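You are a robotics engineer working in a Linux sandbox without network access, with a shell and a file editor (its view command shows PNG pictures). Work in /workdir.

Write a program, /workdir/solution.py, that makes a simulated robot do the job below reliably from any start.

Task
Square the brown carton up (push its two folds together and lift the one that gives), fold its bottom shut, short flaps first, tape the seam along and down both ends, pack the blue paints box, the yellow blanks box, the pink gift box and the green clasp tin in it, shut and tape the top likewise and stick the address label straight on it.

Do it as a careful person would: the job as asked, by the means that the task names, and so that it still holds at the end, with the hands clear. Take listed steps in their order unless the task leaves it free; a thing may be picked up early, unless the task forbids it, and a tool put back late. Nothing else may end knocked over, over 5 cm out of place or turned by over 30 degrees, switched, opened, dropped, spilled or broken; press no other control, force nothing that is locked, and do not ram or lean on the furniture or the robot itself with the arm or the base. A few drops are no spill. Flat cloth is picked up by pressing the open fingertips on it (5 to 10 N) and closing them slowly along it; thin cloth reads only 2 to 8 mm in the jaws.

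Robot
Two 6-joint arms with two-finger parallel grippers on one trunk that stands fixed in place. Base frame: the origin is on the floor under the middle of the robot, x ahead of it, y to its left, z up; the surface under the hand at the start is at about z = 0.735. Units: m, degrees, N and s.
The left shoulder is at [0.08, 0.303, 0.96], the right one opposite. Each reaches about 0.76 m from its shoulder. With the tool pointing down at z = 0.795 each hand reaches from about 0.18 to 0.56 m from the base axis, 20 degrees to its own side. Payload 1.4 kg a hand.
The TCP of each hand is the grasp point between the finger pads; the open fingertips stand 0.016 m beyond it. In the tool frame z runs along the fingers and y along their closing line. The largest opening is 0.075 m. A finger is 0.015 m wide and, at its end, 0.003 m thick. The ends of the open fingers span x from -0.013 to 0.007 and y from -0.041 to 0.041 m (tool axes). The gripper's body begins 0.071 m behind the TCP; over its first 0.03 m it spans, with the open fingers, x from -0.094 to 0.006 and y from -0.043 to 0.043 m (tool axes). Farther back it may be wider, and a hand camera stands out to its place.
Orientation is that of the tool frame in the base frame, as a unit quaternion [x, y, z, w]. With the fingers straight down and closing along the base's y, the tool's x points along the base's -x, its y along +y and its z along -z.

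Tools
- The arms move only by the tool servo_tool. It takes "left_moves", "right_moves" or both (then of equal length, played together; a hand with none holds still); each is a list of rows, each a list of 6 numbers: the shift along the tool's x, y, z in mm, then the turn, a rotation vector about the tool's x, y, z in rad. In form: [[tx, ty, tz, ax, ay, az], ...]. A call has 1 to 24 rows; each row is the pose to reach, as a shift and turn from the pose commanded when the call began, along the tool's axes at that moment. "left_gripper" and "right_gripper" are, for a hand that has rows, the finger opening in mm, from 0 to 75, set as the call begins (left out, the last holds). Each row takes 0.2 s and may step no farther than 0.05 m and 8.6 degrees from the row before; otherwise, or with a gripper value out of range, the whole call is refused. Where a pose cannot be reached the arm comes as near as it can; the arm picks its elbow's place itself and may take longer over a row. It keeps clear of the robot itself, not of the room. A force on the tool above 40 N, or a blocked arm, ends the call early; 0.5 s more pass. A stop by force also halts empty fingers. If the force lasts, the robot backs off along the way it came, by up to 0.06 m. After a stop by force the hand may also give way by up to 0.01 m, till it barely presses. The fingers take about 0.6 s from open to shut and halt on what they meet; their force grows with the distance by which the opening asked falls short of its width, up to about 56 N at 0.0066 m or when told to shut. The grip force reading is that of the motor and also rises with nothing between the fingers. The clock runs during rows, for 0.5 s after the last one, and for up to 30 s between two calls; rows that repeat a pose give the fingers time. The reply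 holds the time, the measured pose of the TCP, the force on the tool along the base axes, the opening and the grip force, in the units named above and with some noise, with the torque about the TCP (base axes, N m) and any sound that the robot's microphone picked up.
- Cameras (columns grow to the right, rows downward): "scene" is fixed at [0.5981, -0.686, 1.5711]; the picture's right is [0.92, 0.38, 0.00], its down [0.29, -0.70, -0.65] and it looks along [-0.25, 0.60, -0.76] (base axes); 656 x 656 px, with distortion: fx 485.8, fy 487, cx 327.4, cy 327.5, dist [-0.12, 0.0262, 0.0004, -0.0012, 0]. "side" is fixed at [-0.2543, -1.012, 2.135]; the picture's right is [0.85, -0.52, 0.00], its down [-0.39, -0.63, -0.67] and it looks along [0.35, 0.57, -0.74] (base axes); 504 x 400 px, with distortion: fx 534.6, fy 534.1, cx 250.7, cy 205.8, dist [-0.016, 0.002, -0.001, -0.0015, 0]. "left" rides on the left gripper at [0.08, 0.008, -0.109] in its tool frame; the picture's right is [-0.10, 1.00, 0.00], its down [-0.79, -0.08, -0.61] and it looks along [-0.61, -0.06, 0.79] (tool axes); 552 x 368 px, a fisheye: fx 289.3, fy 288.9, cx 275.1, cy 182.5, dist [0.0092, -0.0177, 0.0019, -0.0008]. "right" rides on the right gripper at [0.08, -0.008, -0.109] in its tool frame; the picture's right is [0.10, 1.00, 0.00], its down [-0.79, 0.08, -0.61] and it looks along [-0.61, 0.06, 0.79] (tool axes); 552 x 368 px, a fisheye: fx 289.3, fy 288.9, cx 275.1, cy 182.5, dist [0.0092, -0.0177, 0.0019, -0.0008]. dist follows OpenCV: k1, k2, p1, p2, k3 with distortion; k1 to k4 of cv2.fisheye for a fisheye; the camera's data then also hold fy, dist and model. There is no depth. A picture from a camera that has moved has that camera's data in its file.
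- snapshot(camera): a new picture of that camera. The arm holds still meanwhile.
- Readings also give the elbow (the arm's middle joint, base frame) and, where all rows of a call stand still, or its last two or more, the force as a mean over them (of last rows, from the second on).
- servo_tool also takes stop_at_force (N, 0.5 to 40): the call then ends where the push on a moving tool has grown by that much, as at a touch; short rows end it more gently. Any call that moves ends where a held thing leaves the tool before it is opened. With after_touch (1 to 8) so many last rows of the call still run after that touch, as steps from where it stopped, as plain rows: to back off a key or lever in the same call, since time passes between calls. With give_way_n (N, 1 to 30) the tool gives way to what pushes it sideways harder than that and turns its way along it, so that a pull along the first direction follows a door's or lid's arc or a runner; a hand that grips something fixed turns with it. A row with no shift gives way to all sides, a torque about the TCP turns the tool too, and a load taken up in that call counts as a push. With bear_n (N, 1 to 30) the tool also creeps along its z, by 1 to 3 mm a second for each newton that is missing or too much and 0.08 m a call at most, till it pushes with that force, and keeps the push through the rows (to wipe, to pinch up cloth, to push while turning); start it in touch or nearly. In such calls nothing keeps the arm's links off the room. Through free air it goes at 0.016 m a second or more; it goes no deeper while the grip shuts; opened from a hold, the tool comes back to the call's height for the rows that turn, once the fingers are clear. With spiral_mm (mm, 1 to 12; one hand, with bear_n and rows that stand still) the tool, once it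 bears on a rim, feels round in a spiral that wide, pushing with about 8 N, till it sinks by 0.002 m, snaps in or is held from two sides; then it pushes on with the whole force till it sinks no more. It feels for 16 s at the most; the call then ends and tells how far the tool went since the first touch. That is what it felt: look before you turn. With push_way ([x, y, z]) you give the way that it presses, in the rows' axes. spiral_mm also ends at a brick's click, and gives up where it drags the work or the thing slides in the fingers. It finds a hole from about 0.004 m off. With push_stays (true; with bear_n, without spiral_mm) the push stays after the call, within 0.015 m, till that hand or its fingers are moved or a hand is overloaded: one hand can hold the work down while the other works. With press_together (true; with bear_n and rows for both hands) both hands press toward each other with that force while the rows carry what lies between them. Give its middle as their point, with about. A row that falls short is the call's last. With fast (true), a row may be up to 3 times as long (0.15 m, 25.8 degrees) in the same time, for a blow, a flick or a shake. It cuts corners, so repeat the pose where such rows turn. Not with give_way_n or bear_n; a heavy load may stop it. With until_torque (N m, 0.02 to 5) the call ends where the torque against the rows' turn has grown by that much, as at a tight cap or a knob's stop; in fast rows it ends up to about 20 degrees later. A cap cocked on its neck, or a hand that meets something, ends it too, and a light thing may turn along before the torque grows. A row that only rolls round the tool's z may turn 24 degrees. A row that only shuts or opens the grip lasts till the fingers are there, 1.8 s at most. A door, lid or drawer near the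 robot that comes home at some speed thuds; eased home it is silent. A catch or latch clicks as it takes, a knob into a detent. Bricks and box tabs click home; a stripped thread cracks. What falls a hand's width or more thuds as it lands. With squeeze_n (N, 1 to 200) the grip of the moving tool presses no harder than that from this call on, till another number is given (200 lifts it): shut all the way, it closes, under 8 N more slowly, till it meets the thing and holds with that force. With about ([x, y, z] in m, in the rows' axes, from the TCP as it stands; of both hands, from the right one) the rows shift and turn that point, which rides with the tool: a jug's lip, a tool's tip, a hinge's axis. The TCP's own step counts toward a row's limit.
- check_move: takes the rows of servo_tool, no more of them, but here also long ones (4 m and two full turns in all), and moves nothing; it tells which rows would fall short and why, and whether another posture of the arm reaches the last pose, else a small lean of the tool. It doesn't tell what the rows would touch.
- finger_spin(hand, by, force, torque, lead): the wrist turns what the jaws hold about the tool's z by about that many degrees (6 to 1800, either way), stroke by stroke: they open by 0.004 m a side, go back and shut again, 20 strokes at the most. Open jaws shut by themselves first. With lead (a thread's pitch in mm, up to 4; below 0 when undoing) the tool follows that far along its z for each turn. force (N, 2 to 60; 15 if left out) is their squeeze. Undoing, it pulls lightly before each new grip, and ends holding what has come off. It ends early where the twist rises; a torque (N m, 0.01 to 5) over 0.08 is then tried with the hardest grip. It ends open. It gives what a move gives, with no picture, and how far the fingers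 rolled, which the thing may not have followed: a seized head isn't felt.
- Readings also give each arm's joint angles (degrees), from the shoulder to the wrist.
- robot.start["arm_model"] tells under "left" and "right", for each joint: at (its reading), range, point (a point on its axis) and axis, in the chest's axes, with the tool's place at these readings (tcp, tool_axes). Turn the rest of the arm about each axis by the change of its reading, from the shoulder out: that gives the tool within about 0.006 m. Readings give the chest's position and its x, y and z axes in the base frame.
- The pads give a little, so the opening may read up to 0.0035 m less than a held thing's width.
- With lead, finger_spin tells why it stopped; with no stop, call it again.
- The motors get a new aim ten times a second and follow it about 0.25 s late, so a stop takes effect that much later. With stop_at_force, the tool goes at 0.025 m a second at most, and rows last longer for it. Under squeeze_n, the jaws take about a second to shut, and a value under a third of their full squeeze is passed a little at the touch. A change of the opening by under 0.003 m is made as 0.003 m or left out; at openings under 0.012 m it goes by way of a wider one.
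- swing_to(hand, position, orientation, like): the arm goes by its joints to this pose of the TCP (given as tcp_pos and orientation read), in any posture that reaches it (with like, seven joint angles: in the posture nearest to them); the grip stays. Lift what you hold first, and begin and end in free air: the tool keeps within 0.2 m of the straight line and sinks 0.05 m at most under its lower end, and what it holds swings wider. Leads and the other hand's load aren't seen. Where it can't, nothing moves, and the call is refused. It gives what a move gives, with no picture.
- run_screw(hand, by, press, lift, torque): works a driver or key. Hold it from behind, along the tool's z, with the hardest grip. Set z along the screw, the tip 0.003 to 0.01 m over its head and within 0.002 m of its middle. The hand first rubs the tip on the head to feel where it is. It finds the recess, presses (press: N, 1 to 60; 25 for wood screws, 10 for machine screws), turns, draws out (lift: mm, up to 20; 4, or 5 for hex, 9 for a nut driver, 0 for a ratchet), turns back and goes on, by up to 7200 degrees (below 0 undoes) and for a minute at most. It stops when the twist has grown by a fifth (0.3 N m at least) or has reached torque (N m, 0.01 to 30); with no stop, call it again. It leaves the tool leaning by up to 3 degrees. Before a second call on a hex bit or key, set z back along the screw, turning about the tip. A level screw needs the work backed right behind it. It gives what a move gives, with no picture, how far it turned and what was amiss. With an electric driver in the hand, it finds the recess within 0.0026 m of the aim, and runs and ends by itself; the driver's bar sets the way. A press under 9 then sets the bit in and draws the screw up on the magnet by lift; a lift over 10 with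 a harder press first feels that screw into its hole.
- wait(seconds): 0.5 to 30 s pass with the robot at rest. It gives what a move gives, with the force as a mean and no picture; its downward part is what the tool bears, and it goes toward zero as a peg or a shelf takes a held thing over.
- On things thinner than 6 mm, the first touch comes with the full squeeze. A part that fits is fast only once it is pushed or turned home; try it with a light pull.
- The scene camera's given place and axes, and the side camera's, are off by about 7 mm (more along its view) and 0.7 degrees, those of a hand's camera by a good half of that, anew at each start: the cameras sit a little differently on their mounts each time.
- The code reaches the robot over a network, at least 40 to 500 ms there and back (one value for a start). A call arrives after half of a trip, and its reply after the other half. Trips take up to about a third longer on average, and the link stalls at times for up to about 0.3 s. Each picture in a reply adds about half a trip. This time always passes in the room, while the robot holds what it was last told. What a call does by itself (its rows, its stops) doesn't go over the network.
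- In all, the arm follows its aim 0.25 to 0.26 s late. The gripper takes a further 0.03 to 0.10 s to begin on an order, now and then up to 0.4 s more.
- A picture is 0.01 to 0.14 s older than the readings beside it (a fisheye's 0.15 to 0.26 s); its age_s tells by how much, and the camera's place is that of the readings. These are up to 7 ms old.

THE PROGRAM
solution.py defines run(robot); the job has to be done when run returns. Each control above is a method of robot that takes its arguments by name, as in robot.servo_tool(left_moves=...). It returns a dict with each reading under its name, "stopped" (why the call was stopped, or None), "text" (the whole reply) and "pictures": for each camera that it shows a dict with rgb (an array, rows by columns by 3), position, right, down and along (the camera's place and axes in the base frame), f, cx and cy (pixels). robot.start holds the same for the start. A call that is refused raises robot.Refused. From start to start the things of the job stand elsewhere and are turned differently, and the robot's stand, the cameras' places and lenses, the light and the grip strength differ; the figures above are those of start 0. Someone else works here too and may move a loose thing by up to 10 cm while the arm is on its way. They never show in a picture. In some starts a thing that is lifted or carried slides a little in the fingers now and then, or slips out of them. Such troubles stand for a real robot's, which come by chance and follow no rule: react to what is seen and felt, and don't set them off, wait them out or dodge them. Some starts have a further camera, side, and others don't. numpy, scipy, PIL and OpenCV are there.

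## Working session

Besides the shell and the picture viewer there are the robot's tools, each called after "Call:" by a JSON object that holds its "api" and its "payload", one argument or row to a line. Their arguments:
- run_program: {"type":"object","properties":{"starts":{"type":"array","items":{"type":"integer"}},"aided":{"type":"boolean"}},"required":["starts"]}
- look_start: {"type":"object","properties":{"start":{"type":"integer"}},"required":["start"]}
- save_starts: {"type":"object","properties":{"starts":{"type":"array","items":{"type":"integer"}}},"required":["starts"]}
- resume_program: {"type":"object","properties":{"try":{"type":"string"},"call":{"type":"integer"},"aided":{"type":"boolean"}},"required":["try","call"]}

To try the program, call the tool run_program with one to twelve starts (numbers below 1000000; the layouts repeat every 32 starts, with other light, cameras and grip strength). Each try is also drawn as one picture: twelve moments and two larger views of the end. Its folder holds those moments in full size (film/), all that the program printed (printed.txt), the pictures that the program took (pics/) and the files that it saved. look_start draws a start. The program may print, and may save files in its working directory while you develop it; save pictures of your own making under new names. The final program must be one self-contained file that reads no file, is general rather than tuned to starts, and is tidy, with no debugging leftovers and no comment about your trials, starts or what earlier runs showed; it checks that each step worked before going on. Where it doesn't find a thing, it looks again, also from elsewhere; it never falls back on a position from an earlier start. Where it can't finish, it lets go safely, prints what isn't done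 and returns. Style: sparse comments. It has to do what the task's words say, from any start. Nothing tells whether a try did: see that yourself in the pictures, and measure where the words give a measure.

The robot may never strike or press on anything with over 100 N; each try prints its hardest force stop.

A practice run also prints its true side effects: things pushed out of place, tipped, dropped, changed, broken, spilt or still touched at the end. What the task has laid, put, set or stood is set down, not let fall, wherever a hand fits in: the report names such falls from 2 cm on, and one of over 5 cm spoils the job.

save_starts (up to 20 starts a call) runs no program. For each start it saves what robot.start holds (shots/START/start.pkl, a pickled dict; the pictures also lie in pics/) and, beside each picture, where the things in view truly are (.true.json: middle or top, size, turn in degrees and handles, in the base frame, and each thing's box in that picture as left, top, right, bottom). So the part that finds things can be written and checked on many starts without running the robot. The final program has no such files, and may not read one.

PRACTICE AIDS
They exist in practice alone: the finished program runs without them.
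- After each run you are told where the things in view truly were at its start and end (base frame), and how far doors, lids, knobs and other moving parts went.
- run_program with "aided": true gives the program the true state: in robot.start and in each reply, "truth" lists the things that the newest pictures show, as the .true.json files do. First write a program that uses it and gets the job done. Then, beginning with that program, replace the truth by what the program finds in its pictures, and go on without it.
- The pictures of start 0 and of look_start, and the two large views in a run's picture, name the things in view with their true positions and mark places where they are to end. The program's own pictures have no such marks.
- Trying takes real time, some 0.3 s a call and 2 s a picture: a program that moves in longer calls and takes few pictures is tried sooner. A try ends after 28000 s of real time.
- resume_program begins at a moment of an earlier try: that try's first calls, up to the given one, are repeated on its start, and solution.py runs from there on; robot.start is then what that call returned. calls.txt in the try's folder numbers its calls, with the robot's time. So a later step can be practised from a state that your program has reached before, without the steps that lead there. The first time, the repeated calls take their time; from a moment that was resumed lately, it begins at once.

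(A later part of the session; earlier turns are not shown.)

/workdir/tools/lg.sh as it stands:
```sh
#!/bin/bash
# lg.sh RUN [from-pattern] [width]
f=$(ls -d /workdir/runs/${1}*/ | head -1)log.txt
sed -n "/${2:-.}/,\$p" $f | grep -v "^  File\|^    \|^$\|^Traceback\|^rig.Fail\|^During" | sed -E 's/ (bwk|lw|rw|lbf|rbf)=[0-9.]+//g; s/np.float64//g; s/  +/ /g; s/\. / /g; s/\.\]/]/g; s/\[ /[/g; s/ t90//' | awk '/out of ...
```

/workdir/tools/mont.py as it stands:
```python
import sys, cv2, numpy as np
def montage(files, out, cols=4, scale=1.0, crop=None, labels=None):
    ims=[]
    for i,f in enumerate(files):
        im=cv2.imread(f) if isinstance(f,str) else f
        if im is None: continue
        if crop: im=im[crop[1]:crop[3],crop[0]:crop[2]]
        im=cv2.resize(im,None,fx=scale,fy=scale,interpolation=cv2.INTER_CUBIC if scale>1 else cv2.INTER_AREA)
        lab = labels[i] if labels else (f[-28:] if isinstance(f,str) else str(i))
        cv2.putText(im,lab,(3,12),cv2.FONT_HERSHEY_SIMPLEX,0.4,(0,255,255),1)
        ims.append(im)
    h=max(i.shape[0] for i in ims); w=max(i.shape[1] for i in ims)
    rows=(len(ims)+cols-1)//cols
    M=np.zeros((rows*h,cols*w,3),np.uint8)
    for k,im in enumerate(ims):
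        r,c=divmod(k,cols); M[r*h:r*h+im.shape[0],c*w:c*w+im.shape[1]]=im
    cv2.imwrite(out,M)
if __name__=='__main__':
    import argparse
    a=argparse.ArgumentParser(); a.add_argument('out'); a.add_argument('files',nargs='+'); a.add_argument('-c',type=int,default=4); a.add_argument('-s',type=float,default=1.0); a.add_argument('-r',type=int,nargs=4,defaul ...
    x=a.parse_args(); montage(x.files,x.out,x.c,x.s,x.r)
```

```bash
cd /workdir; grep -n "btfk" runs/075_start102/log.txt | head -2 | cut -c1-200; tools/lg.sh 075_start102 "turning the carton upright" 190 60 | sed -n 1,48p
```

```text
93:198 carton [0.44  0.001] [113.  -5.  90.  91.  91.  26.] 0.84/36/0.3 0.76/81/0.8 | C[0.506, 0.04, 0.861] y115 t90 bbfk=90.4 btfk=6.5 bwk=88.3 fbf=25.3 lbf=91.9 lw=91.7 rbf=91.5 rw=91.7
100:210 carton [ 0.417 -0.011] [118.  -4.  90.  90.  90.  90.] 1.00/34/0.2 0.56/60/0.8 | C[0.488, 0.035, 0.861] y117 t90 bbfk=53.3 btfk=12.5 bwk=87.8 fbf=25.7 ftf=-5.6 lbf=91.9 lw=92.2 rbf=95.2 rw=92.
##### turning the carton upright 455
postures [(180, 127), (-90, 47), (90, 63), (0, 93)]
460 carton [0.431 -0.001] [112 0 0 -1 0 -3] 0.55/23/0.3 0.96/124/1.0 | C[0.363, -0.022, 0.861] y-69 bbfk=90.3 btfk=8 fbf=90.4
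465 clasp l lag [2 2 -1] P [2 -6 0] r lag [0 1 1] P [-3 4 1] 
468 hung l lag [2 3 -5] P [0 -6 1] r lag [-1 1 -0] P [-1 5 1] 
469 down l lag [6 3 2] P [1 -8 -1] r lag [-2 0 2] P [-0 6 0] 
postures [(180, 41), (-90, 134), (90, 108), (0, 65)]
475 carton [0.432 0.006] [96 0 8 -1 6 -2] 0.90/38/0.3 0.94/106/1.0 | C[0.434, 0.009, 0.89] y-84 t180 bbfk=90.3 btfk=7.2 fbf=90.3
479 clasp l lag [-0 2 -2] P [1 -6 -0] r lag [-0 -1 -2] P [-1 6 0] 
482 hung l lag [-1 -1 -2] P [1 -4 1] r lag [-1 0 -1] P [-3 5 1] 
483 down l lag [12 -6 17] P [1 -4 -1] r lag [10 -5 9] P [-3 8 -3] 
postures [(180, 79), (-90, 46), (90, 72), (0, 146)]
489 carton [0.44 -0.012] [113 0 -2 5 1 -3] 0.83/58/0.4 0.87/111/1.0 | C[0.514, 0.031, 0.787] y-68 btfk=7.2
== checkpoint 489 turning the carton upright
##### packing 489
491 carton [0.44 -0.012] [113 -1 -2 5 1 -3] 0.81/57/0.4 0.89/112/1.0 | C[0.514, 0.031, 0.787] y-68 btfk=7.2
498 saw blue [0.503 0.422 -13.4 ] 1.00/83 err [-3.1 -4.7 -0.4]
504 took blue 0.0448 [0 0.002 -0 ]
507 carton [0.44 -0.012] [113 -1 -2 2 1 -3] 0.84/66/0.5 0.89/112/1.0 | C[0.514, 0.031, 0.787] y-68 fbf=90.3
513 in l lag [2 2 -3] P [-0 -0 0] 
514 set l lag [2 -1 4] P [0 -0 -1] 
516 out l lag [2 -0 11] P [1 -1 -3] 
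 inside blue 40.652843
== checkpoint 517 blue
524 saw yellow [0.411 0.399 -85.967] 1.00/91 err [1.6 -0.9 0 ]
530 took yellow 0.049 [-0.001 0.002 -0 ]
533 carton [0.442 -0.015] [113 -1 -2 3 6 -3] 0.91/70/0.5 0.91/114/1.0 | C[0.515, 0.028, 0.787] y-67 bbfk=90.2 btfk=5.4
540 in l lag [2 2 -4] P [-1 0 1] 
541 set l lag [0 2 3] P [0 -0 -0] 
543 out l lag [4 0 1] P [-2 1 2] 
 inside yellow 19.785856
== checkpoint 544 yellow
551 saw pink [0.447 0.548 -60.064] 1.00/85 err [0.9 1 -0.1]
556 took pink 0.0483 [-0.001 0.002 -0.003]
559 carton [0.444 -0.015] [113 -1 -2 1 6 -3] 0.88/63/0.5 0.96/122/1.0 | C[0.518, 0.027, 0.787] y-68
565 in l lag [3 0 -0] P [-0 -0 -0] 
566 set l lag [0 2 2] P [0 -0 -0] 
568 out l lag [6 -0 1] P [-1 0 1] 
 inside pink 14.554707
 inside pink 175.54962
== checkpoint 572 pink
579 saw green [0.579 -0.484 0 ] 0.91/85 err [-1.9 -7.6 0 ]
585 took green 0.0 [-0.004 0.001 -0.006]
!! stow ('green',) the green clasp tin is not held well
 File "/workdir/dev/work.py", line 107, in stow
590 saw green [0.516 -0.478 0 ] 0.83/67 err [-0.1 -6.1 0 ]
593 saw green [0.511 -0.479 0 ] 0.90/83 err [-4.8 -7 0 ]
598 took green 0.0458 [-0.002 -0.001 -0.003]
```

```bash
cd /workdir; tools/lg.sh 075_start102 "shutting and taping the bottom" 170 75 | grep -v "roll \|File" | head -62; python3 tools/mont.py /tmp/m.png runs/075_start102/fits/01[5-9]*.jpg runs/075_start102/fits/02[01]*.jpg -c 2 -s 0.75
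```

```text
##### shutting and taping the bottom 150
152 carton [0.428 -0.001] [112 4 0 0 0 0] 0.69/57/0.4 0.88/125/0.9 | C[0.505, 0.036, 0.861] y112 bbfk=-5.3
154 carton [0.428 -0.003] [112 3 -4 3 -6 -4] 0.78/67/0.4 0.83/118/0.9 | C[0.505, 0.036, 0.861] y112 bbfk=-5.3
159 45 l lag [-1 7 -2] P [1 -3 -2] r lag [5 -9 1] P [-1 3 -1] 
160 90 l lag [0 1 2] P [0 -0 -3] r lag [3 -1 7] P [-0 1 -4] 
161 135 l lag [0 2 -0] P [-1 2 -2] r lag [2 -0 2] P [0 -1 -4] 
162 150 l lag [-3 6 -3] P [-1 3 -1] r lag [4 -6 -1] P [1 -2 -2] 
163 172 l lag [-4 6 1] P [-1 3 1] r lag [-2 -2 4] P [2 -4 -2] 
167 carton [0.431 0 ] [114 0 90 91 -6 -9] 0.40/25/0.4 0.89/106/0.7 | C[0.505, 0.035, 0.861] y113 bbfk=-4.8
== checkpoint 167 short
 flaps -4,0:0.74/156 -3,65:0.63/123 51,-1:0.71/140 50,49:0.60/106
173 carton [0.431 0 ] [114 0 90 91 -5 -0] 0.13/7/0.3 0.94/149/1.0 | C[0.505, 0.035, 0.861] y113 bbfk=-4.8
175 carton [0.431 0.001] [114 1 90 91 -5 -0] 0.09/5/0.3 0.96/153/1.0 | C[0.505, 0.035, 0.861] y113 bbfk=-4.8
177 carton [0.431 0.001] [114 1 90 91 -5 -0] 0.13/7/0.3 0.95/152/1.0 | C[0.505, 0.035, 0.861] y113 bbfk=-4.8
183 pinch l lag [1 1 -2] P [0 -0 -0] r lag [-0 0 3] P [2 1 -1] 
185 (4, 12, 81) l lag [3 1 -1] P [-4 -2 -1] r lag [7 8 21] P [2 1 -1] 
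186 ((3.4), 14, 42) l lag [9 3 -1] P [-5 -1 0] r lag [-9 2 -12] P [4 0 -1] 
187 ((5.2), 19, 53) l lag [8 3 -2] P [-7 -1 0] r lag [-6 5 -2] P [7 2 -0] 
188 ((6.6), 26, 65) l lag [8 3 -2] P [-8 -2 0] r lag [-0 9 9] P [7 2 -2] 
189 ((7.6), 35, 60) l lag [7 2 -2] P [-8 -2 0] r lag [0 8 5] P [6 2 -4] 
190 ((8.3), 45, 57) l lag [6 2 -2] P [-8 -2 -0] r lag [-0 6 4] P [6 2 -5] 
191 ((8.8), 55, 56) l lag [7 2 -2] P [-7 -1 -0] r lag [1 8 5] P [4 1 -7] 
192 ((9.1), 68, 56) l lag [6 2 -2] P [-5 -1 -0] r lag [2 8 4] P [2 -0 -7] 
193 ((9.3), 86, 53) l lag [4 1 -2] P [-3 -0 -0] r lag [1 4 -3] P [-0 -1 -6] 
195 twist l lag [3 6 -2] P [-2 -0 -0] 
198 carton [0.44 0.001] [113 -5 90 91 91 26] 0.84/36/0.3 0.76/81/0.8 | C[0.506, 0.04, 0.861] y115 bbfk=90.4 btfk=6.5 fbf=25.3
199 42 l lag [4 5 0] P [-1 -2 -3] r lag [-1 -4 -1] P [2 1 -12] 
200 57 l lag [8 4 7] P [-1 -3 -6] r lag [-0 -3 -1] P [1 1 -12] 
201 73 l lag [15 5 13] P [-0 -3 -9] r lag [-1 -3 -2] P [0 1 -12] 
202 90 l lag [24 6 21] P [-1 -2 -11] r lag [-1 -3 -2] P [-0 1 -12] 
204 room l lag [24 13 3] P [-7 1 -7] r lag [-2 -1 -4] P [-1 -1 -12] 
208 hold l lag [19 8 -3] P [-2 -1 -13] 
210 carton [0.417 -0.011] [118 -4 90 90 90 90] 1.00/34/0.2 0.56/60/0.8 | C[0.488, 0.035, 0.861] y117 bbfk=53.3 btfk=12.5 fbf=25.7 ftf=-5.6
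213 saw gun [0.4 -0.444 -95.351] 0.93/111 err [-7 -5.9 -0.4]
218 took gun 0.0217 [0.001 0.001 -0.002]
== checkpoint 219 gun
!! tape_end (0.055,) the tape does not take hold
245 saw gun [0.4 -0.439 -94.349] 0.88/102 err [-10.3 -5.3 -0.3]
 flaps 50,25:0.72/139 47,90:0.60/102 87,25:0.57/112 89,90:0.57/100
251 carton [0.406 -0.006] [120 1 91 91 50 25] 0.48/21/0.3 0.79/117/1.0 | C[0.478, 0.038, 0.861] y120 bbfk=53.1 btfk=7.6 fbf=25.5
253 carton [0.406 -0.005] [120 1 91 91 50 25] 0.41/18/0.3 0.79/118/1.0 | C[0.478, 0.038, 0.861] y120 bbfk=53.1 btfk=7.6 fbf=25.5
255 carton [0.406 -0.006] [120 1 92 91 49 25] 0.45/20/0.3 0.79/117/1.0 | C[0.478, 0.038, 0.861] y120 bbfk=53.1 btfk=7.6 fbf=25.5
260 pinch l lag [1 0 1] P [0 -0 -1] r lag [-1 -1 -0] P [0 1 -0] 
262 (2, 64, 54) l lag [2 1 -0] P [-2 -0 -1] r lag [-0 0 1] P [1 1 -2] 
263 ((2.0), 76, 55) l lag [2 2 -1] P [-2 -0 -1] r lag [1 0 3] P [1 1 -3] 
265 twist l lag [3 3 -0] P [-2 0 -0] 
268 carton [0.415 -0.004] [118 -3 90 90 90 28] 0.97/33/0.2 0.78/79/0.7 | C[0.478, 0.039, 0.861] y121 bbfk=90.4 btfk=7.5 fbf=26.9
269 42 l lag [2 4 -0] P [-1 -2 -3] r lag [1 -6 -1] P [1 2 -13] 
270 57 l lag [8 6 4] P [-1 -3 -5] r lag [1 -6 -1] P [1 2 -13] 
271 73 l lag [13 6 13] P [1 -4 -10] r lag [-1 -5 -2] P [0 1 -13] 
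272 90 l lag [14 4 12] P [0 -3 -10] r lag [-1 -5 -2] P [-0 1 -13] 
274 room l lag [11 3 8] P [-1 -1 -11] r lag [0 -0 -3] P [-2 -2 -11] 
278 hold l lag [7 -6 2] P [-0 1 -14] 
280 carton [0.403 -0.007] [123 -1 90 90 90 90] 0.90/27/0.2 0.62/65/0.8 | C[0.472, 0.04, 0.864] y121 t91 bbfk=90.4 btfk=9.6 fbf=90.4
283 saw gun [0.403 -0.439 -94.268] 0.91/108 err [-8.3 -5.2 -0.3]
288 took gun 0.0217 [0.001 -0.003 -0.001]
== checkpoint 289 gun
 [297] servo_tool None ['heard: rip']
 [298] servo_tool None ['heard: rip']
```

View /tmp/m.png

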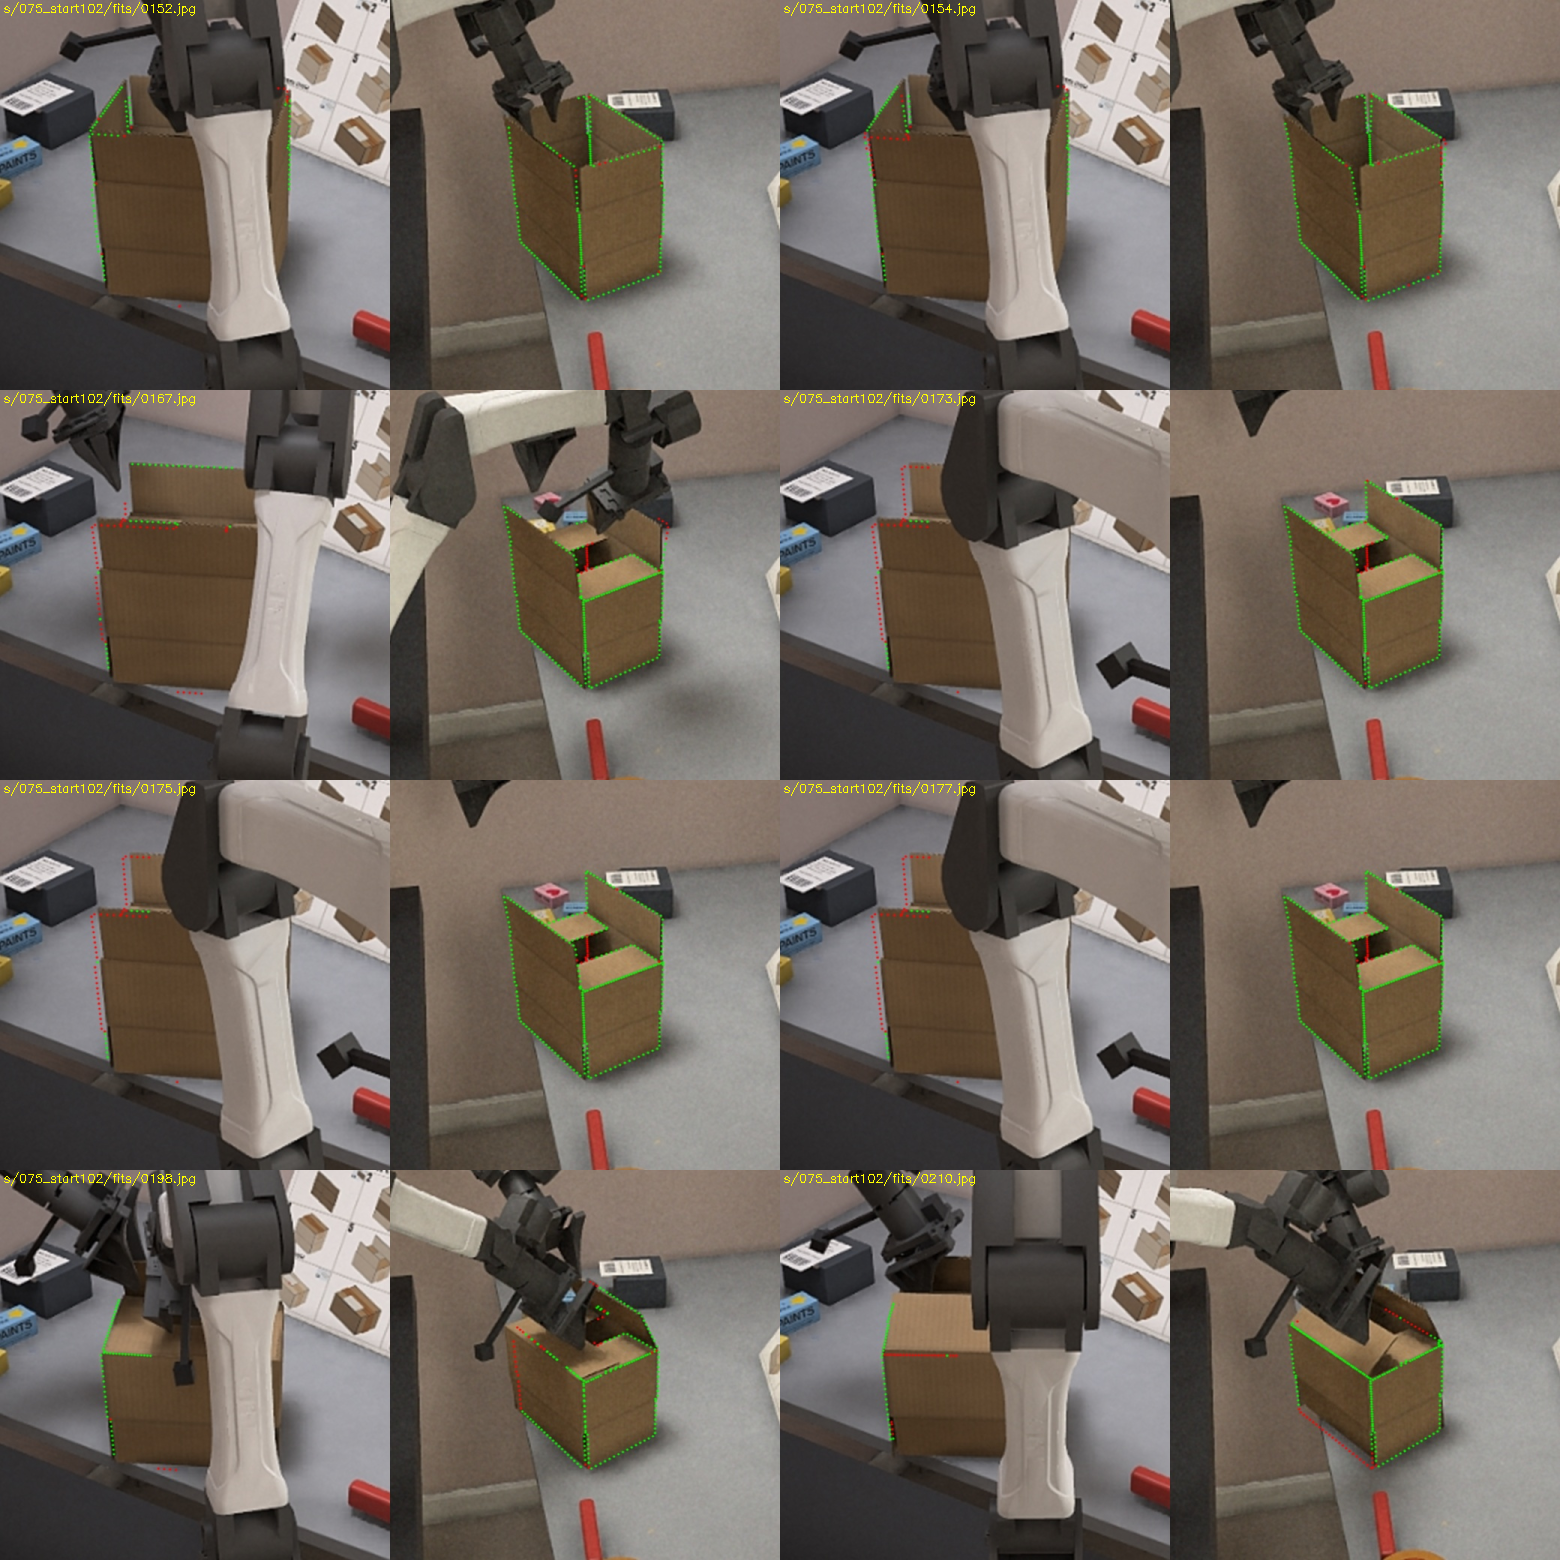

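```bash
cd /workdir && wc -l dev/*.py && cat dev/seal.py
```

```text
    28 dev/dbg.py
    85 dev/ex.py
   286 dev/eyes.py
   136 dev/geo.py
   250 dev/hands.py
    91 dev/harness.py
   188 dev/job.py
    50 dev/kin.py
    65 dev/plan.py
   393 dev/rig.py
    36 dev/rig0.py
   339 dev/seal.py
   230 dev/see.py
    70 dev/see0.py
   280 dev/setup.py
    90 dev/things.py
    46 dev/vt.py
   251 dev/work.py
  2914 total
from setup import *

TOP, ROLLER_RADIUS, SEAM_SPAN, NEAR_RADIUS = 0.053, 0.012, 0.042, 0.056
END = HALF_LONG + CARD / 2


def hinge(B, wall):
    """The frame of an upper flap's crease, x outward and z up, by the heading of its wall in the carton's frame."""
    return B @ frame(R=rz(wall)) @ frame((HALF_SHORT, 0, 0.051) if wall % 180 else (HALF_LONG, 0, 0.047))


def on_flap(H, angle, radius, along, gap):
    return at(H, ry(-angle) @ vec(gap, along, radius))


def inward(H, angle):
    return -H[:3, :3] @ ry(-angle)[:, 0]


def on_short(B, arm, angle, gap=0.003, radius=None):
    H = hinge(B, 90 - 90 * arm.side)
    R = ry(np.interp(angle, (130, 150, 172), (25, 8, -10))) @ down(-90 * arm.side, 5 * (arm.side < 0))
    radius = radius or np.interp(angle, (45, 120, 150), (0.06, 0.05, 0.058))
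    return arm.within(tip(on_flap(H, angle, radius, 0.025 * arm.side, gap), H[:3, :3] @ R), 1)


def on_near(B, angle, gap=0.002):
    H = hinge(B, 90)
    return tip(on_flap(H, angle, NEAR_RADIUS, 0.012, gap), H[:3, :3] @ down(180, np.interp(angle, (0, 90), (70, 45))))


def round_far(B, angle, ahead=0):
    return tip(on_flap(hinge(B, -90), angle, 0.05, 0.068, 0), B[:3, :3] @ rx(-angle - ahead) @ down(180, 55))


def on_far(B, angle, radius=0.06):
    return tip(on_flap(hinge(B, -90), angle, radius, 0.068, 0.002), B[:3, :3] @ down(180, 55), TIP + (0, 0.025, 0))


def on_seam(B, lean=30):
    return B @ tip((0.07, 0, TOP), down(180, lean))


def gun_at(B, x, z, tilt):
    """The tape gun with its roller at x along the seam and z over it, and its handle tilted up from the way ahead."""
    return B @ frame((x, 0, TOP + z), ry(180 - tilt) @ rx(-90)) @ frame(-ROLLER)


def on_wall(middle, outward, arm, reach):
    """The shut fingertips against the wall that faces the heading outward."""
    n = rz(outward)[:, 0]
    return arm.within(tip(middle + n * reach, turn(np.cross(UP, n), 18) @ down(outward - 90 * arm.side + 15 * (arm.side < 0), 35)))


class Sealing(Setup):
    """Shutting and taping the flaps that are uppermost."""

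    def turn_carton(self, yaw):
        """Clasp the standing carton by two fingertips, turn it towards a heading as far as the hands go and centre it on the bench."""
        B = self.box
        now = heading(B[:3, 0])
        axis = wrap(now - 95, 90) + 95
        half = (HALF_SHORT if round((now - axis) / 90) % 2 else HALF_LONG) + 0.005
        by = np.clip(wrap(yaw - now + 120) - 120, 42 - axis, 140 - axis)
        to = frame((*self.bench[:2, 3], B[2, 3]), rz(now + by))

        def clasp(s, gap=0.0, high=0.0):
            middle = up(blend(B, to, s), 0.03 + high)[:3, 3]
            return {arm: on_wall(middle, axis + s * by + 90 - 90 * arm.side, arm, half + gap) for arm in self.arms}

        def squeeze(s, force):
            return {arm: -arm.side * force * rz(axis + s * by)[:, 0] for arm in self.arms}

        self.travel(clasp(0, 0.03, 0.06), {arm: 0 for arm in self.arms})
        self.move(clasp(0, 0.02))
        self.move(clasp(0), step=0.006, push=squeeze(0, 1))
        self.bear(squeeze(0, 5))
        self.tell('clasp', *self.arms)  #dbg
        n = 1 + int(abs(by) / 31)
        for k in range(n):
            way = [clasp(s) for s in (k + np.arange(1, 5) / 4) / n]
            self.move({arm: [poses[arm] for poses in way] for arm in self.arms}, step=0.015, swing=9, push=squeeze((k + 1) / n, 5))
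            self.place_carton(blend(B, to, (k + 1) / n), self.upper, self.lower)
        self.tell('turned', *self.arms)  #dbg
        self.bear(squeeze(1, 0))
        self.move(clasp(1, 0.02))
        self.move(clasp(1, 0.03, 0.06))

    def set_straight(self, yaw, slack=1.0):
        """Bring the standing carton to the bench with this heading."""
        for _ in range(7):
            B = self.see_carton()
            if abs(wrap(heading(B[:3, 0]) - yaw)) < 7 * slack and apart(up(self.bench, B[2, 3] - TABLE), B)[0] < 0.02 * slack:
                return B
            self.turn_carton(yaw)
        raise Failure('the carton does not turn')

    def shut_short(self, limit):
        """Fold both short flaps in beyond level, so that they stay; limit is how far the goods let the right one go."""
        B, arms = self.see_carton(loose=6), self.arms
        first = {arm: min(angle, 75) for arm, angle in zip(arms, self.upper)}
        self.travel({arm: arm.within(up(on_short(B, arm, first[arm], 0.025), 0.03)) for arm in arms}, {arm: 0 for arm in arms})
        self.move({arm: on_short(B, arm, first[arm], 0.025) for arm in arms})
        self.settle(*arms)
        for angles, force in (((0, 15, 30, 45), 2), ((60, 75, 90), 2.5), ((105, 120, 135), 3), ((150,), 4.5), ((172,), 4.5)):
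            ways = {arm: np.clip(angles, first[arm], most) for arm, most in zip(arms, (172, limit))}
            self.move({arm: [on_short(B, arm, a) for a in way] for arm, way in ways.items()}, step=0.01,
                      push={arm: force * inward(hinge(B, 90 - 90 * arm.side), way[-1]) for arm, way in ways.items()})
            self.tell(angles[-1], *arms)  #dbg
            if max(np.linalg.norm(arm.lag) for arm in arms) > 0.03:
                raise Failure('a short flap does not go down')
        self.move({arm: on_short(B, arm, 110, radius=0.05) for arm in arms}, step=0.015, push={arm: NONE for arm in arms})
        self.move({arm: on_short(B, arm, 80, 0.085, 0.03) for arm in arms})
        self.shear = np.clip(self.shear, -2, 2)
        self.see_carton((94, np.interp(limit, (112, 172), (62, 94)), *self.upper[2:]), 6)

    def twist_far(self, B, start, push):
        """Break the crease of the pinched far flap by turning the hand, and hold it half folded."""
        self.move({self.L: [round_far(B, a, 3) for a in np.linspace(min(start + 10, 55), 55, 5)] + [round_far(B, 38)]},
                  step=0.008, swing=5, push={self.L: push})
        self.tell('twist', self.L)  #dbg

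    def fold_near(self, B, angle):
        """Push the near flap over, square to its face and as hard as it takes, against the left hand's pinch; then hold it down."""
        L, R = self.arms
        H, Y, force, radius = hinge(B, 90), B[:3, 1], 4 if angle < 20 else 2, NEAR_RADIUS
        self.move({R: on_near(B, angle)}, step=0.008)
        for _ in range(14):
            aim, way = min(angle + 18, 90), inward(H, angle + np.interp(angle, (15, 50), (-5, 9)))
            ahead = at(on_near(B, angle), TIP) + way * np.radians(aim - angle) * NEAR_RADIUS
            push = force * way + np.clip(np.interp(angle, (30, 60), (70, 300)) * (NEAR_RADIUS - radius), -3, 3) * inward(H, angle - 90)
            self.move({R: tip(ahead, on_near(B, aim)[:3, :3]), L: L.goal}, step=0.008, rows=2, push={R: push, L: -(push @ Y) * Y - 1.5 * UP})
            x, _, z = at(inv(H), R.touch - L.lag * (1, 1, 0))
            angle, radius = np.degrees(np.arctan2(-x, z)), np.hypot(x, z)
            self.tell((round(force, 1), round(angle), round(radius * 1000)), L, R)  #dbg
            force = np.clip(force + np.clip((aim - angle - 5) / 6, -2, 2), 2, 11)
            if radius < 0.025 or angle > 76 and radius < 0.064:
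                break
        if radius > 0.025 and angle > 76:
            self.move({R: shifted(on_near(B, 90), (R.touch - at(on_near(B, 90), TIP)) * (1, 1, 0)), L: L.goal}, rows=2, push={R: -12 * UP, L: NONE})
        if R.push[2] > -12 or abs(at(inv(B), R.touch)[2] - TOP) > 0.016:
            raise Failure('the near flap does not go down')

    def press_far(self, B, angle):
        """Press the half folded far flap down with one finger, while the right hand keeps the carton from sliding."""
        L, R = self.arms
        L.contact = TIP + (0, 0.025, 0)
        self.move({L: on_far(B, 30, 0.057), R: R.goal}, swing=5, push={L: NONE, R: -12 * UP}, jaws={L: 0.05})
        B = self.see_carton((90, 90, 90, max(28, angle - 5)), 4, shift=0.025, least=0.45)
        for angle, force in ((42, 3), (57, 4.5), (73, 6.5), (90, 8)):
            force *= inward(hinge(B, -90), min(angle + 12, 90))
            self.move({L: on_far(B, angle), R: R.goal}, step=0.006, push={L: force, R: force * (-1, -1, 0) - 12 * UP})
            self.tell(angle, L, R)  #dbg
        if L.lag[2] > 0.007:
            # The flap's edge may be resting on the right hand's fingertips.
            self.move({L: L.goal, R: shifted(R.goal, 0.012 * B[:3, 1])}, rows=4, push={L: -10 * UP - B[:3, 1], R: 3.5 * B[:3, 1] - 11 * UP})
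            self.move({L: L.goal, R: shifted(R.goal, R.lag * (1, 1, 0))}, rows=2, push={L: -10 * UP, R: -13 * UP})
            self.tell('room', L, R)  #dbg
        if L.lag[2] > 0.017:
            raise Failure('the far flap does not go down')
        L.contact = TIP
        return B

    def shut_long(self, packed):
        """Fold the long flaps down, the near one against the pinched far one, and leave the left hand holding the seam."""
        L, R = self.arms
        B = self.see_carton(loose=6)
        near, far = np.clip(self.upper[2:], -15, 52)
        pinning = R.within(B @ tip((-0.065, 0.02, 0.042), down(0, 45)))
        self.travel({L: L.within(round_far(B, far) @ frame((0, 0, -0.065))), R: R.within(up(pinning, 0.075)) if packed else on_near(B, near, 0.025)},
                    {L: 0.05 if far < 25 else 0.03, R: 0 if packed else 0.07})
        self.settle(L, R)
        self.move({L: round_far(B, far), R: pinning if packed else R.goal}, step=0.012, push={R: -3 * UP * packed})
        self.grip(L, 0, rows=3)
        self.tell('pinch', L, R)  #dbg
        if not 0.0012 < L.width < 0.006:
            raise Failure('the far flap is not pinched')
        if packed:
            self.twist_far(B, far, -3 * UP)
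            self.move({R: R.within(up(pinning, 0.033) @ frame((0, 0, -0.07)))}, push={R: NONE})
            self.place_carton(B, (90, 90, near, 38), self.lower)
            self.travel({R: on_near(B, near, 0.025)}, {R: 0.07})
        self.fold_near(B, near)
        if not packed:
            self.twist_far(B, far, -UP)
        B = self.press_far(B, far)
        self.move({L: on_seam(B, 55)}, rows=3, push={L: -10 * UP}, jaws={L: SEAM_SPAN})
        self.move({L: L.goal, R: R.goal}, rows=3, push={L: -13 * UP, R: NONE})
        self.move({R: shifted(R.goal, (-0.02, -0.1, 0.06))})

    def hold_seam(self):
        """Press the long flaps down, one under each finger of the left hand, once their creases are broken."""
        L, T = self.L, on_seam(self.box)
        self.travel({L: up(T, 0.06)}, {L: 0.066})
        self.move({L: up(T, 0.018)}, step=0.008, push={L: -2 * UP})
        self.move({L: T}, rows=5, jaws={L: SEAM_SPAN}, push={L: -9 * UP})

    def lay_strip(self, stop):
        """Roll tape up the right end and along the seam to x = stop, and cut it; the left hand holds the carton until the roller nears it."""
        (L, R), B = self.arms, self.box
        X, wall, held = B[:3, 0], -END - ROLLER_RADIUS, L.goal

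        def roll(x, z, tilt=112, along=0.0, lift=0.0, **options):
            goals, push = {R: gun_at(B, x, z, tilt) @ R.hold}, {R: along * X + lift * UP}
            if L.push.any():
                goals[L], push[L] = held, -along * X - 16 * UP
            self.heard = ''
            self.move(goals, push=push, **options)
            self.tell_gun(B, (x, z, tilt, along, lift))  #dbg
            return at(inv(B), R.touch) - TOP * UP

        self.travel({R: gun_at(B, wall - 0.04, 0.02, 115) @ R.hold})
        roll(wall - 0.03, -0.045)
        for depth in (0, 0.008, 0.016, 0.024, 0.032):
            off = roll(wall + depth, -0.045, along=1, step=0.008, rows=2)[0] - wall
            if R.pressing @ X > 1.3:
                break
        else:
            raise Failure('the roller does not meet the carton')
        lever = np.cross(R.pose[:3, 2], R.touch - R.pose[:3, 3]) @ X
        self.load(R, 'gun', R.hold @ frame(R=rz(np.degrees(off / lever))))
        roll(wall - 0.006, -0.056, rows=2)
        roll(wall, -0.052, along=2, rows=2)
        roll(wall, -0.046, along=5.5, lift=0.5, rows=3)
        roll(wall, -0.012, along=5.5, lift=0.5, step=0.007)
        if 'rip' not in self.heard:
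            roll(wall - 0.03, -0.012)
            raise Failure('the tape does not take hold')
        for z in (0.002, 0.008, 0.015, 0.023, 0.032):
            if roll(wall + 0.002, z, along=3.5, lift=0.5, step=0.005)[0] > wall + 0.011:
                break
        else:
            raise Failure('the roller does not get over the edge')
        x = max(at(inv(B), R.touch)[0], -0.1)
        roll(x, ROLLER_RADIUS, along=0.5, lift=-2, step=0.008)
        roll(x + 0.005, ROLLER_RADIUS, along=0.5, lift=-5.5, rows=2)
        roll(-0.02, ROLLER_RADIUS, 100, 0.5, -5.5, step=0.009)
        laid = 'rip' in self.heard
        if stop > -0.02:
            self.bear({L: NONE}, rows=3)
            self.move({L: L.within(shifted(L.goal, 0.09 * X + 0.04 * UP))})
            self.stand_aside(at(B, TOP * UP)[None], [L])
            roll(stop, ROLLER_RADIUS, 90, 0.5, -5.5, step=0.009)
        roll(stop + 0.003, ROLLER_RADIUS, 115, lift=-3)
        roll(stop + 0.003, ROLLER_RADIUS, 126, lift=-3)
        roll(stop - 0.02, 0.09, 110)
        if not laid:
            raise Failure('the tape does not run')

    def tell_gun(self, B, what):  #dbg
        say(self.robot.n, 'roll', vec(*what) * (1000, 1000, 1, 1, 1), 'at', ((at(inv(B), self.R.touch) - TOP * UP) * 1000).round(0), 'P', (self.R.pressing @ B[:3, :3]).round(1), self.heard, self.robot.gun(self.R, B))  #dbg

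    def tape_end(self, stop, packed=False):
        """Lay one strip from the right end, after shutting the long flaps if they stand open."""
        self.park_gun()
        self.see_flaps()
        self.set_straight(SEAM, 1.6)
        if min(self.upper[2:]) < 38:
            self.shut_long(packed)
        else:
            self.hold_seam()
        self.move({self.L: on_seam(self.box)}, rows=3, push={self.L: -16 * UP})
        self.tell('hold', self.L)  #dbg
        if abs(self.L.lag[2]) > 0.012:
            raise Failure('the long flaps are not shut')
        self.place_carton(self.box, SHUT, self.lower)
        self.see_carton(shift=0.02, least=0.45)
        self.spot = self.park
        self.take(self.R, 'gun', FOR_TAPING)
        self.checkpoint('gun')  #dbg
        self.lay_strip(stop)
        self.park_gun()
        if self.L.push.any():
            self.bear({self.L: NONE})
            self.move({self.L: up(self.L.goal, 0.04)})
        self.see_flaps()
        if min(self.upper[2:]) < 80:
            raise Failure('the tape does not hold the flaps')
        if not self.taped(stop):
            raise Failure('the tape does not cover the seam')
        self.rub_down([self.box @ frame((x, 0, TOP)) for x in (-0.082, -0.092, -0.102)], 0.026)

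    def taped(self, stop):
        """Whether the fixed cameras show tape over the seam as far as x = stop, and down the right end if that faces them."""
        pics, across = self.overview(), (-0.058, 0.058, -0.006, 0.006)
        seam, end = grid(np.linspace(-0.098, stop, 12), across, TOP), grid(TOP - vec(0.015, 0.022, 0.029), across, -END)[..., ::-1]
        for P, outward, least in ((at(self.box, seam), UP, 0.05), (at(self.box, end), -self.box[:3, 0], 0.015)):
            verdicts = []
            for pic in pics:
                sight = pic.T[:3, 3] - P[0, 0]
                shown = pic.shows(P.reshape(-1, 3)).reshape(-1, 4).all(1) & (unit(sight) @ outward > 0.25)
                depth = np.linalg.norm(sample(pic.chroma, pic.pixel(P)), axis=2)[shown]
                gain = depth[:, 2:].min(1) - depth[:, :2].min(1)
                say('  tape', (gain * 100).round())  #dbg
                verdicts += [np.mean(gain > least) > 0.6] if len(gain) > 2 else []
            if verdicts and not any(verdicts):
                return False
        return True

    def rub_down(self, spots, width):
        """Press the right hand's fingertips on these spots, one after another."""
        R = self.R
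        poses = [R.within(spot @ tip(NONE, down(0, 35))) for spot in spots]
        if apart(R.goal, poses[0])[0] > 0.1:
            self.travel({R: R.within(up(poses[0], 0.04))}, {R: width})
        for T in poses:
            self.move({R: [up(T, 0.012), T]}, step=0.012, jaws={R: width})
            self.bear({R: -6 * UP})
            self.move({R: up(T, 0.012)}, rows=2, push={R: NONE})
        self.move({R: R.within(up(R.goal, 0.03))})

    def see_flaps(self):
        """Find the standing carton and how far its long flaps have sprung back."""
        self.stand_aside(filling(self.space['carton'])[:, :3], self.arms)
        pics, high, fits = self.overview(), self.box[2, 3], []
        shape = carton_shape(lambda x: planar(x, high), self.lower)
        for near, far in itertools.product(*[(45, 90) if angle > 80 else (0, 45) for angle in self.upper[2:]]):
            x = np.r_[self.box[:2, 3], heading(self.box[:3, 0]), self.shear, self.upper[:2], near, far]
            x = seek(pics, shape, x, 0.06, range(-18, 19, 6))
            for k in (6, 7):
                angles = (90,) if x[k] == 90 else x[k] + np.arange(-20, 21, 8)
                x = max((np.r_[x[:k], angle, x[k + 1:]] for angle in angles), key=lambda x: likeness(pics, shape, x))
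            fits.append(Fit(pics, shape, x, (0.03, 0.03, 10, 2, 5, 5, 5, 5), (9, 6, 4, 3, 2.5)))
        x = max(fits, key=lambda fit: fit.support + (fit.count - np.abs(fit.x[4:] - self.upper).sum()) / 2000).x
        say('  flaps', *['%d,%d:%.2f/%d' % (*f.x[6:], f.support, f.count) for f in fits])  #dbg
        self.place_carton(planar(x, high), x[4:], self.lower)
        return self.see_carton(loose=5)

    def seal(self, packed):
        """Shut the flaps that are uppermost and tape them with two strips that overlap, one from each end."""
        self.attempt(self.set_straight, SEAM)
        self.attempt(self.shut_short, 112 if packed else 172)
        self.checkpoint('short')  #dbg
        self.attempt(self.tape_end, 0.055, packed, tries=4)
        self.checkpoint('strip')  #dbg
        self.attempt(self.set_straight, SEAM - 180)
        self.place_carton(self.box @ frame(R=rz(180)), SHUT, self.lower)
        self.checkpoint('round')  #dbg
        self.attempt(self.tape_end, -0.02, tries=4)
```

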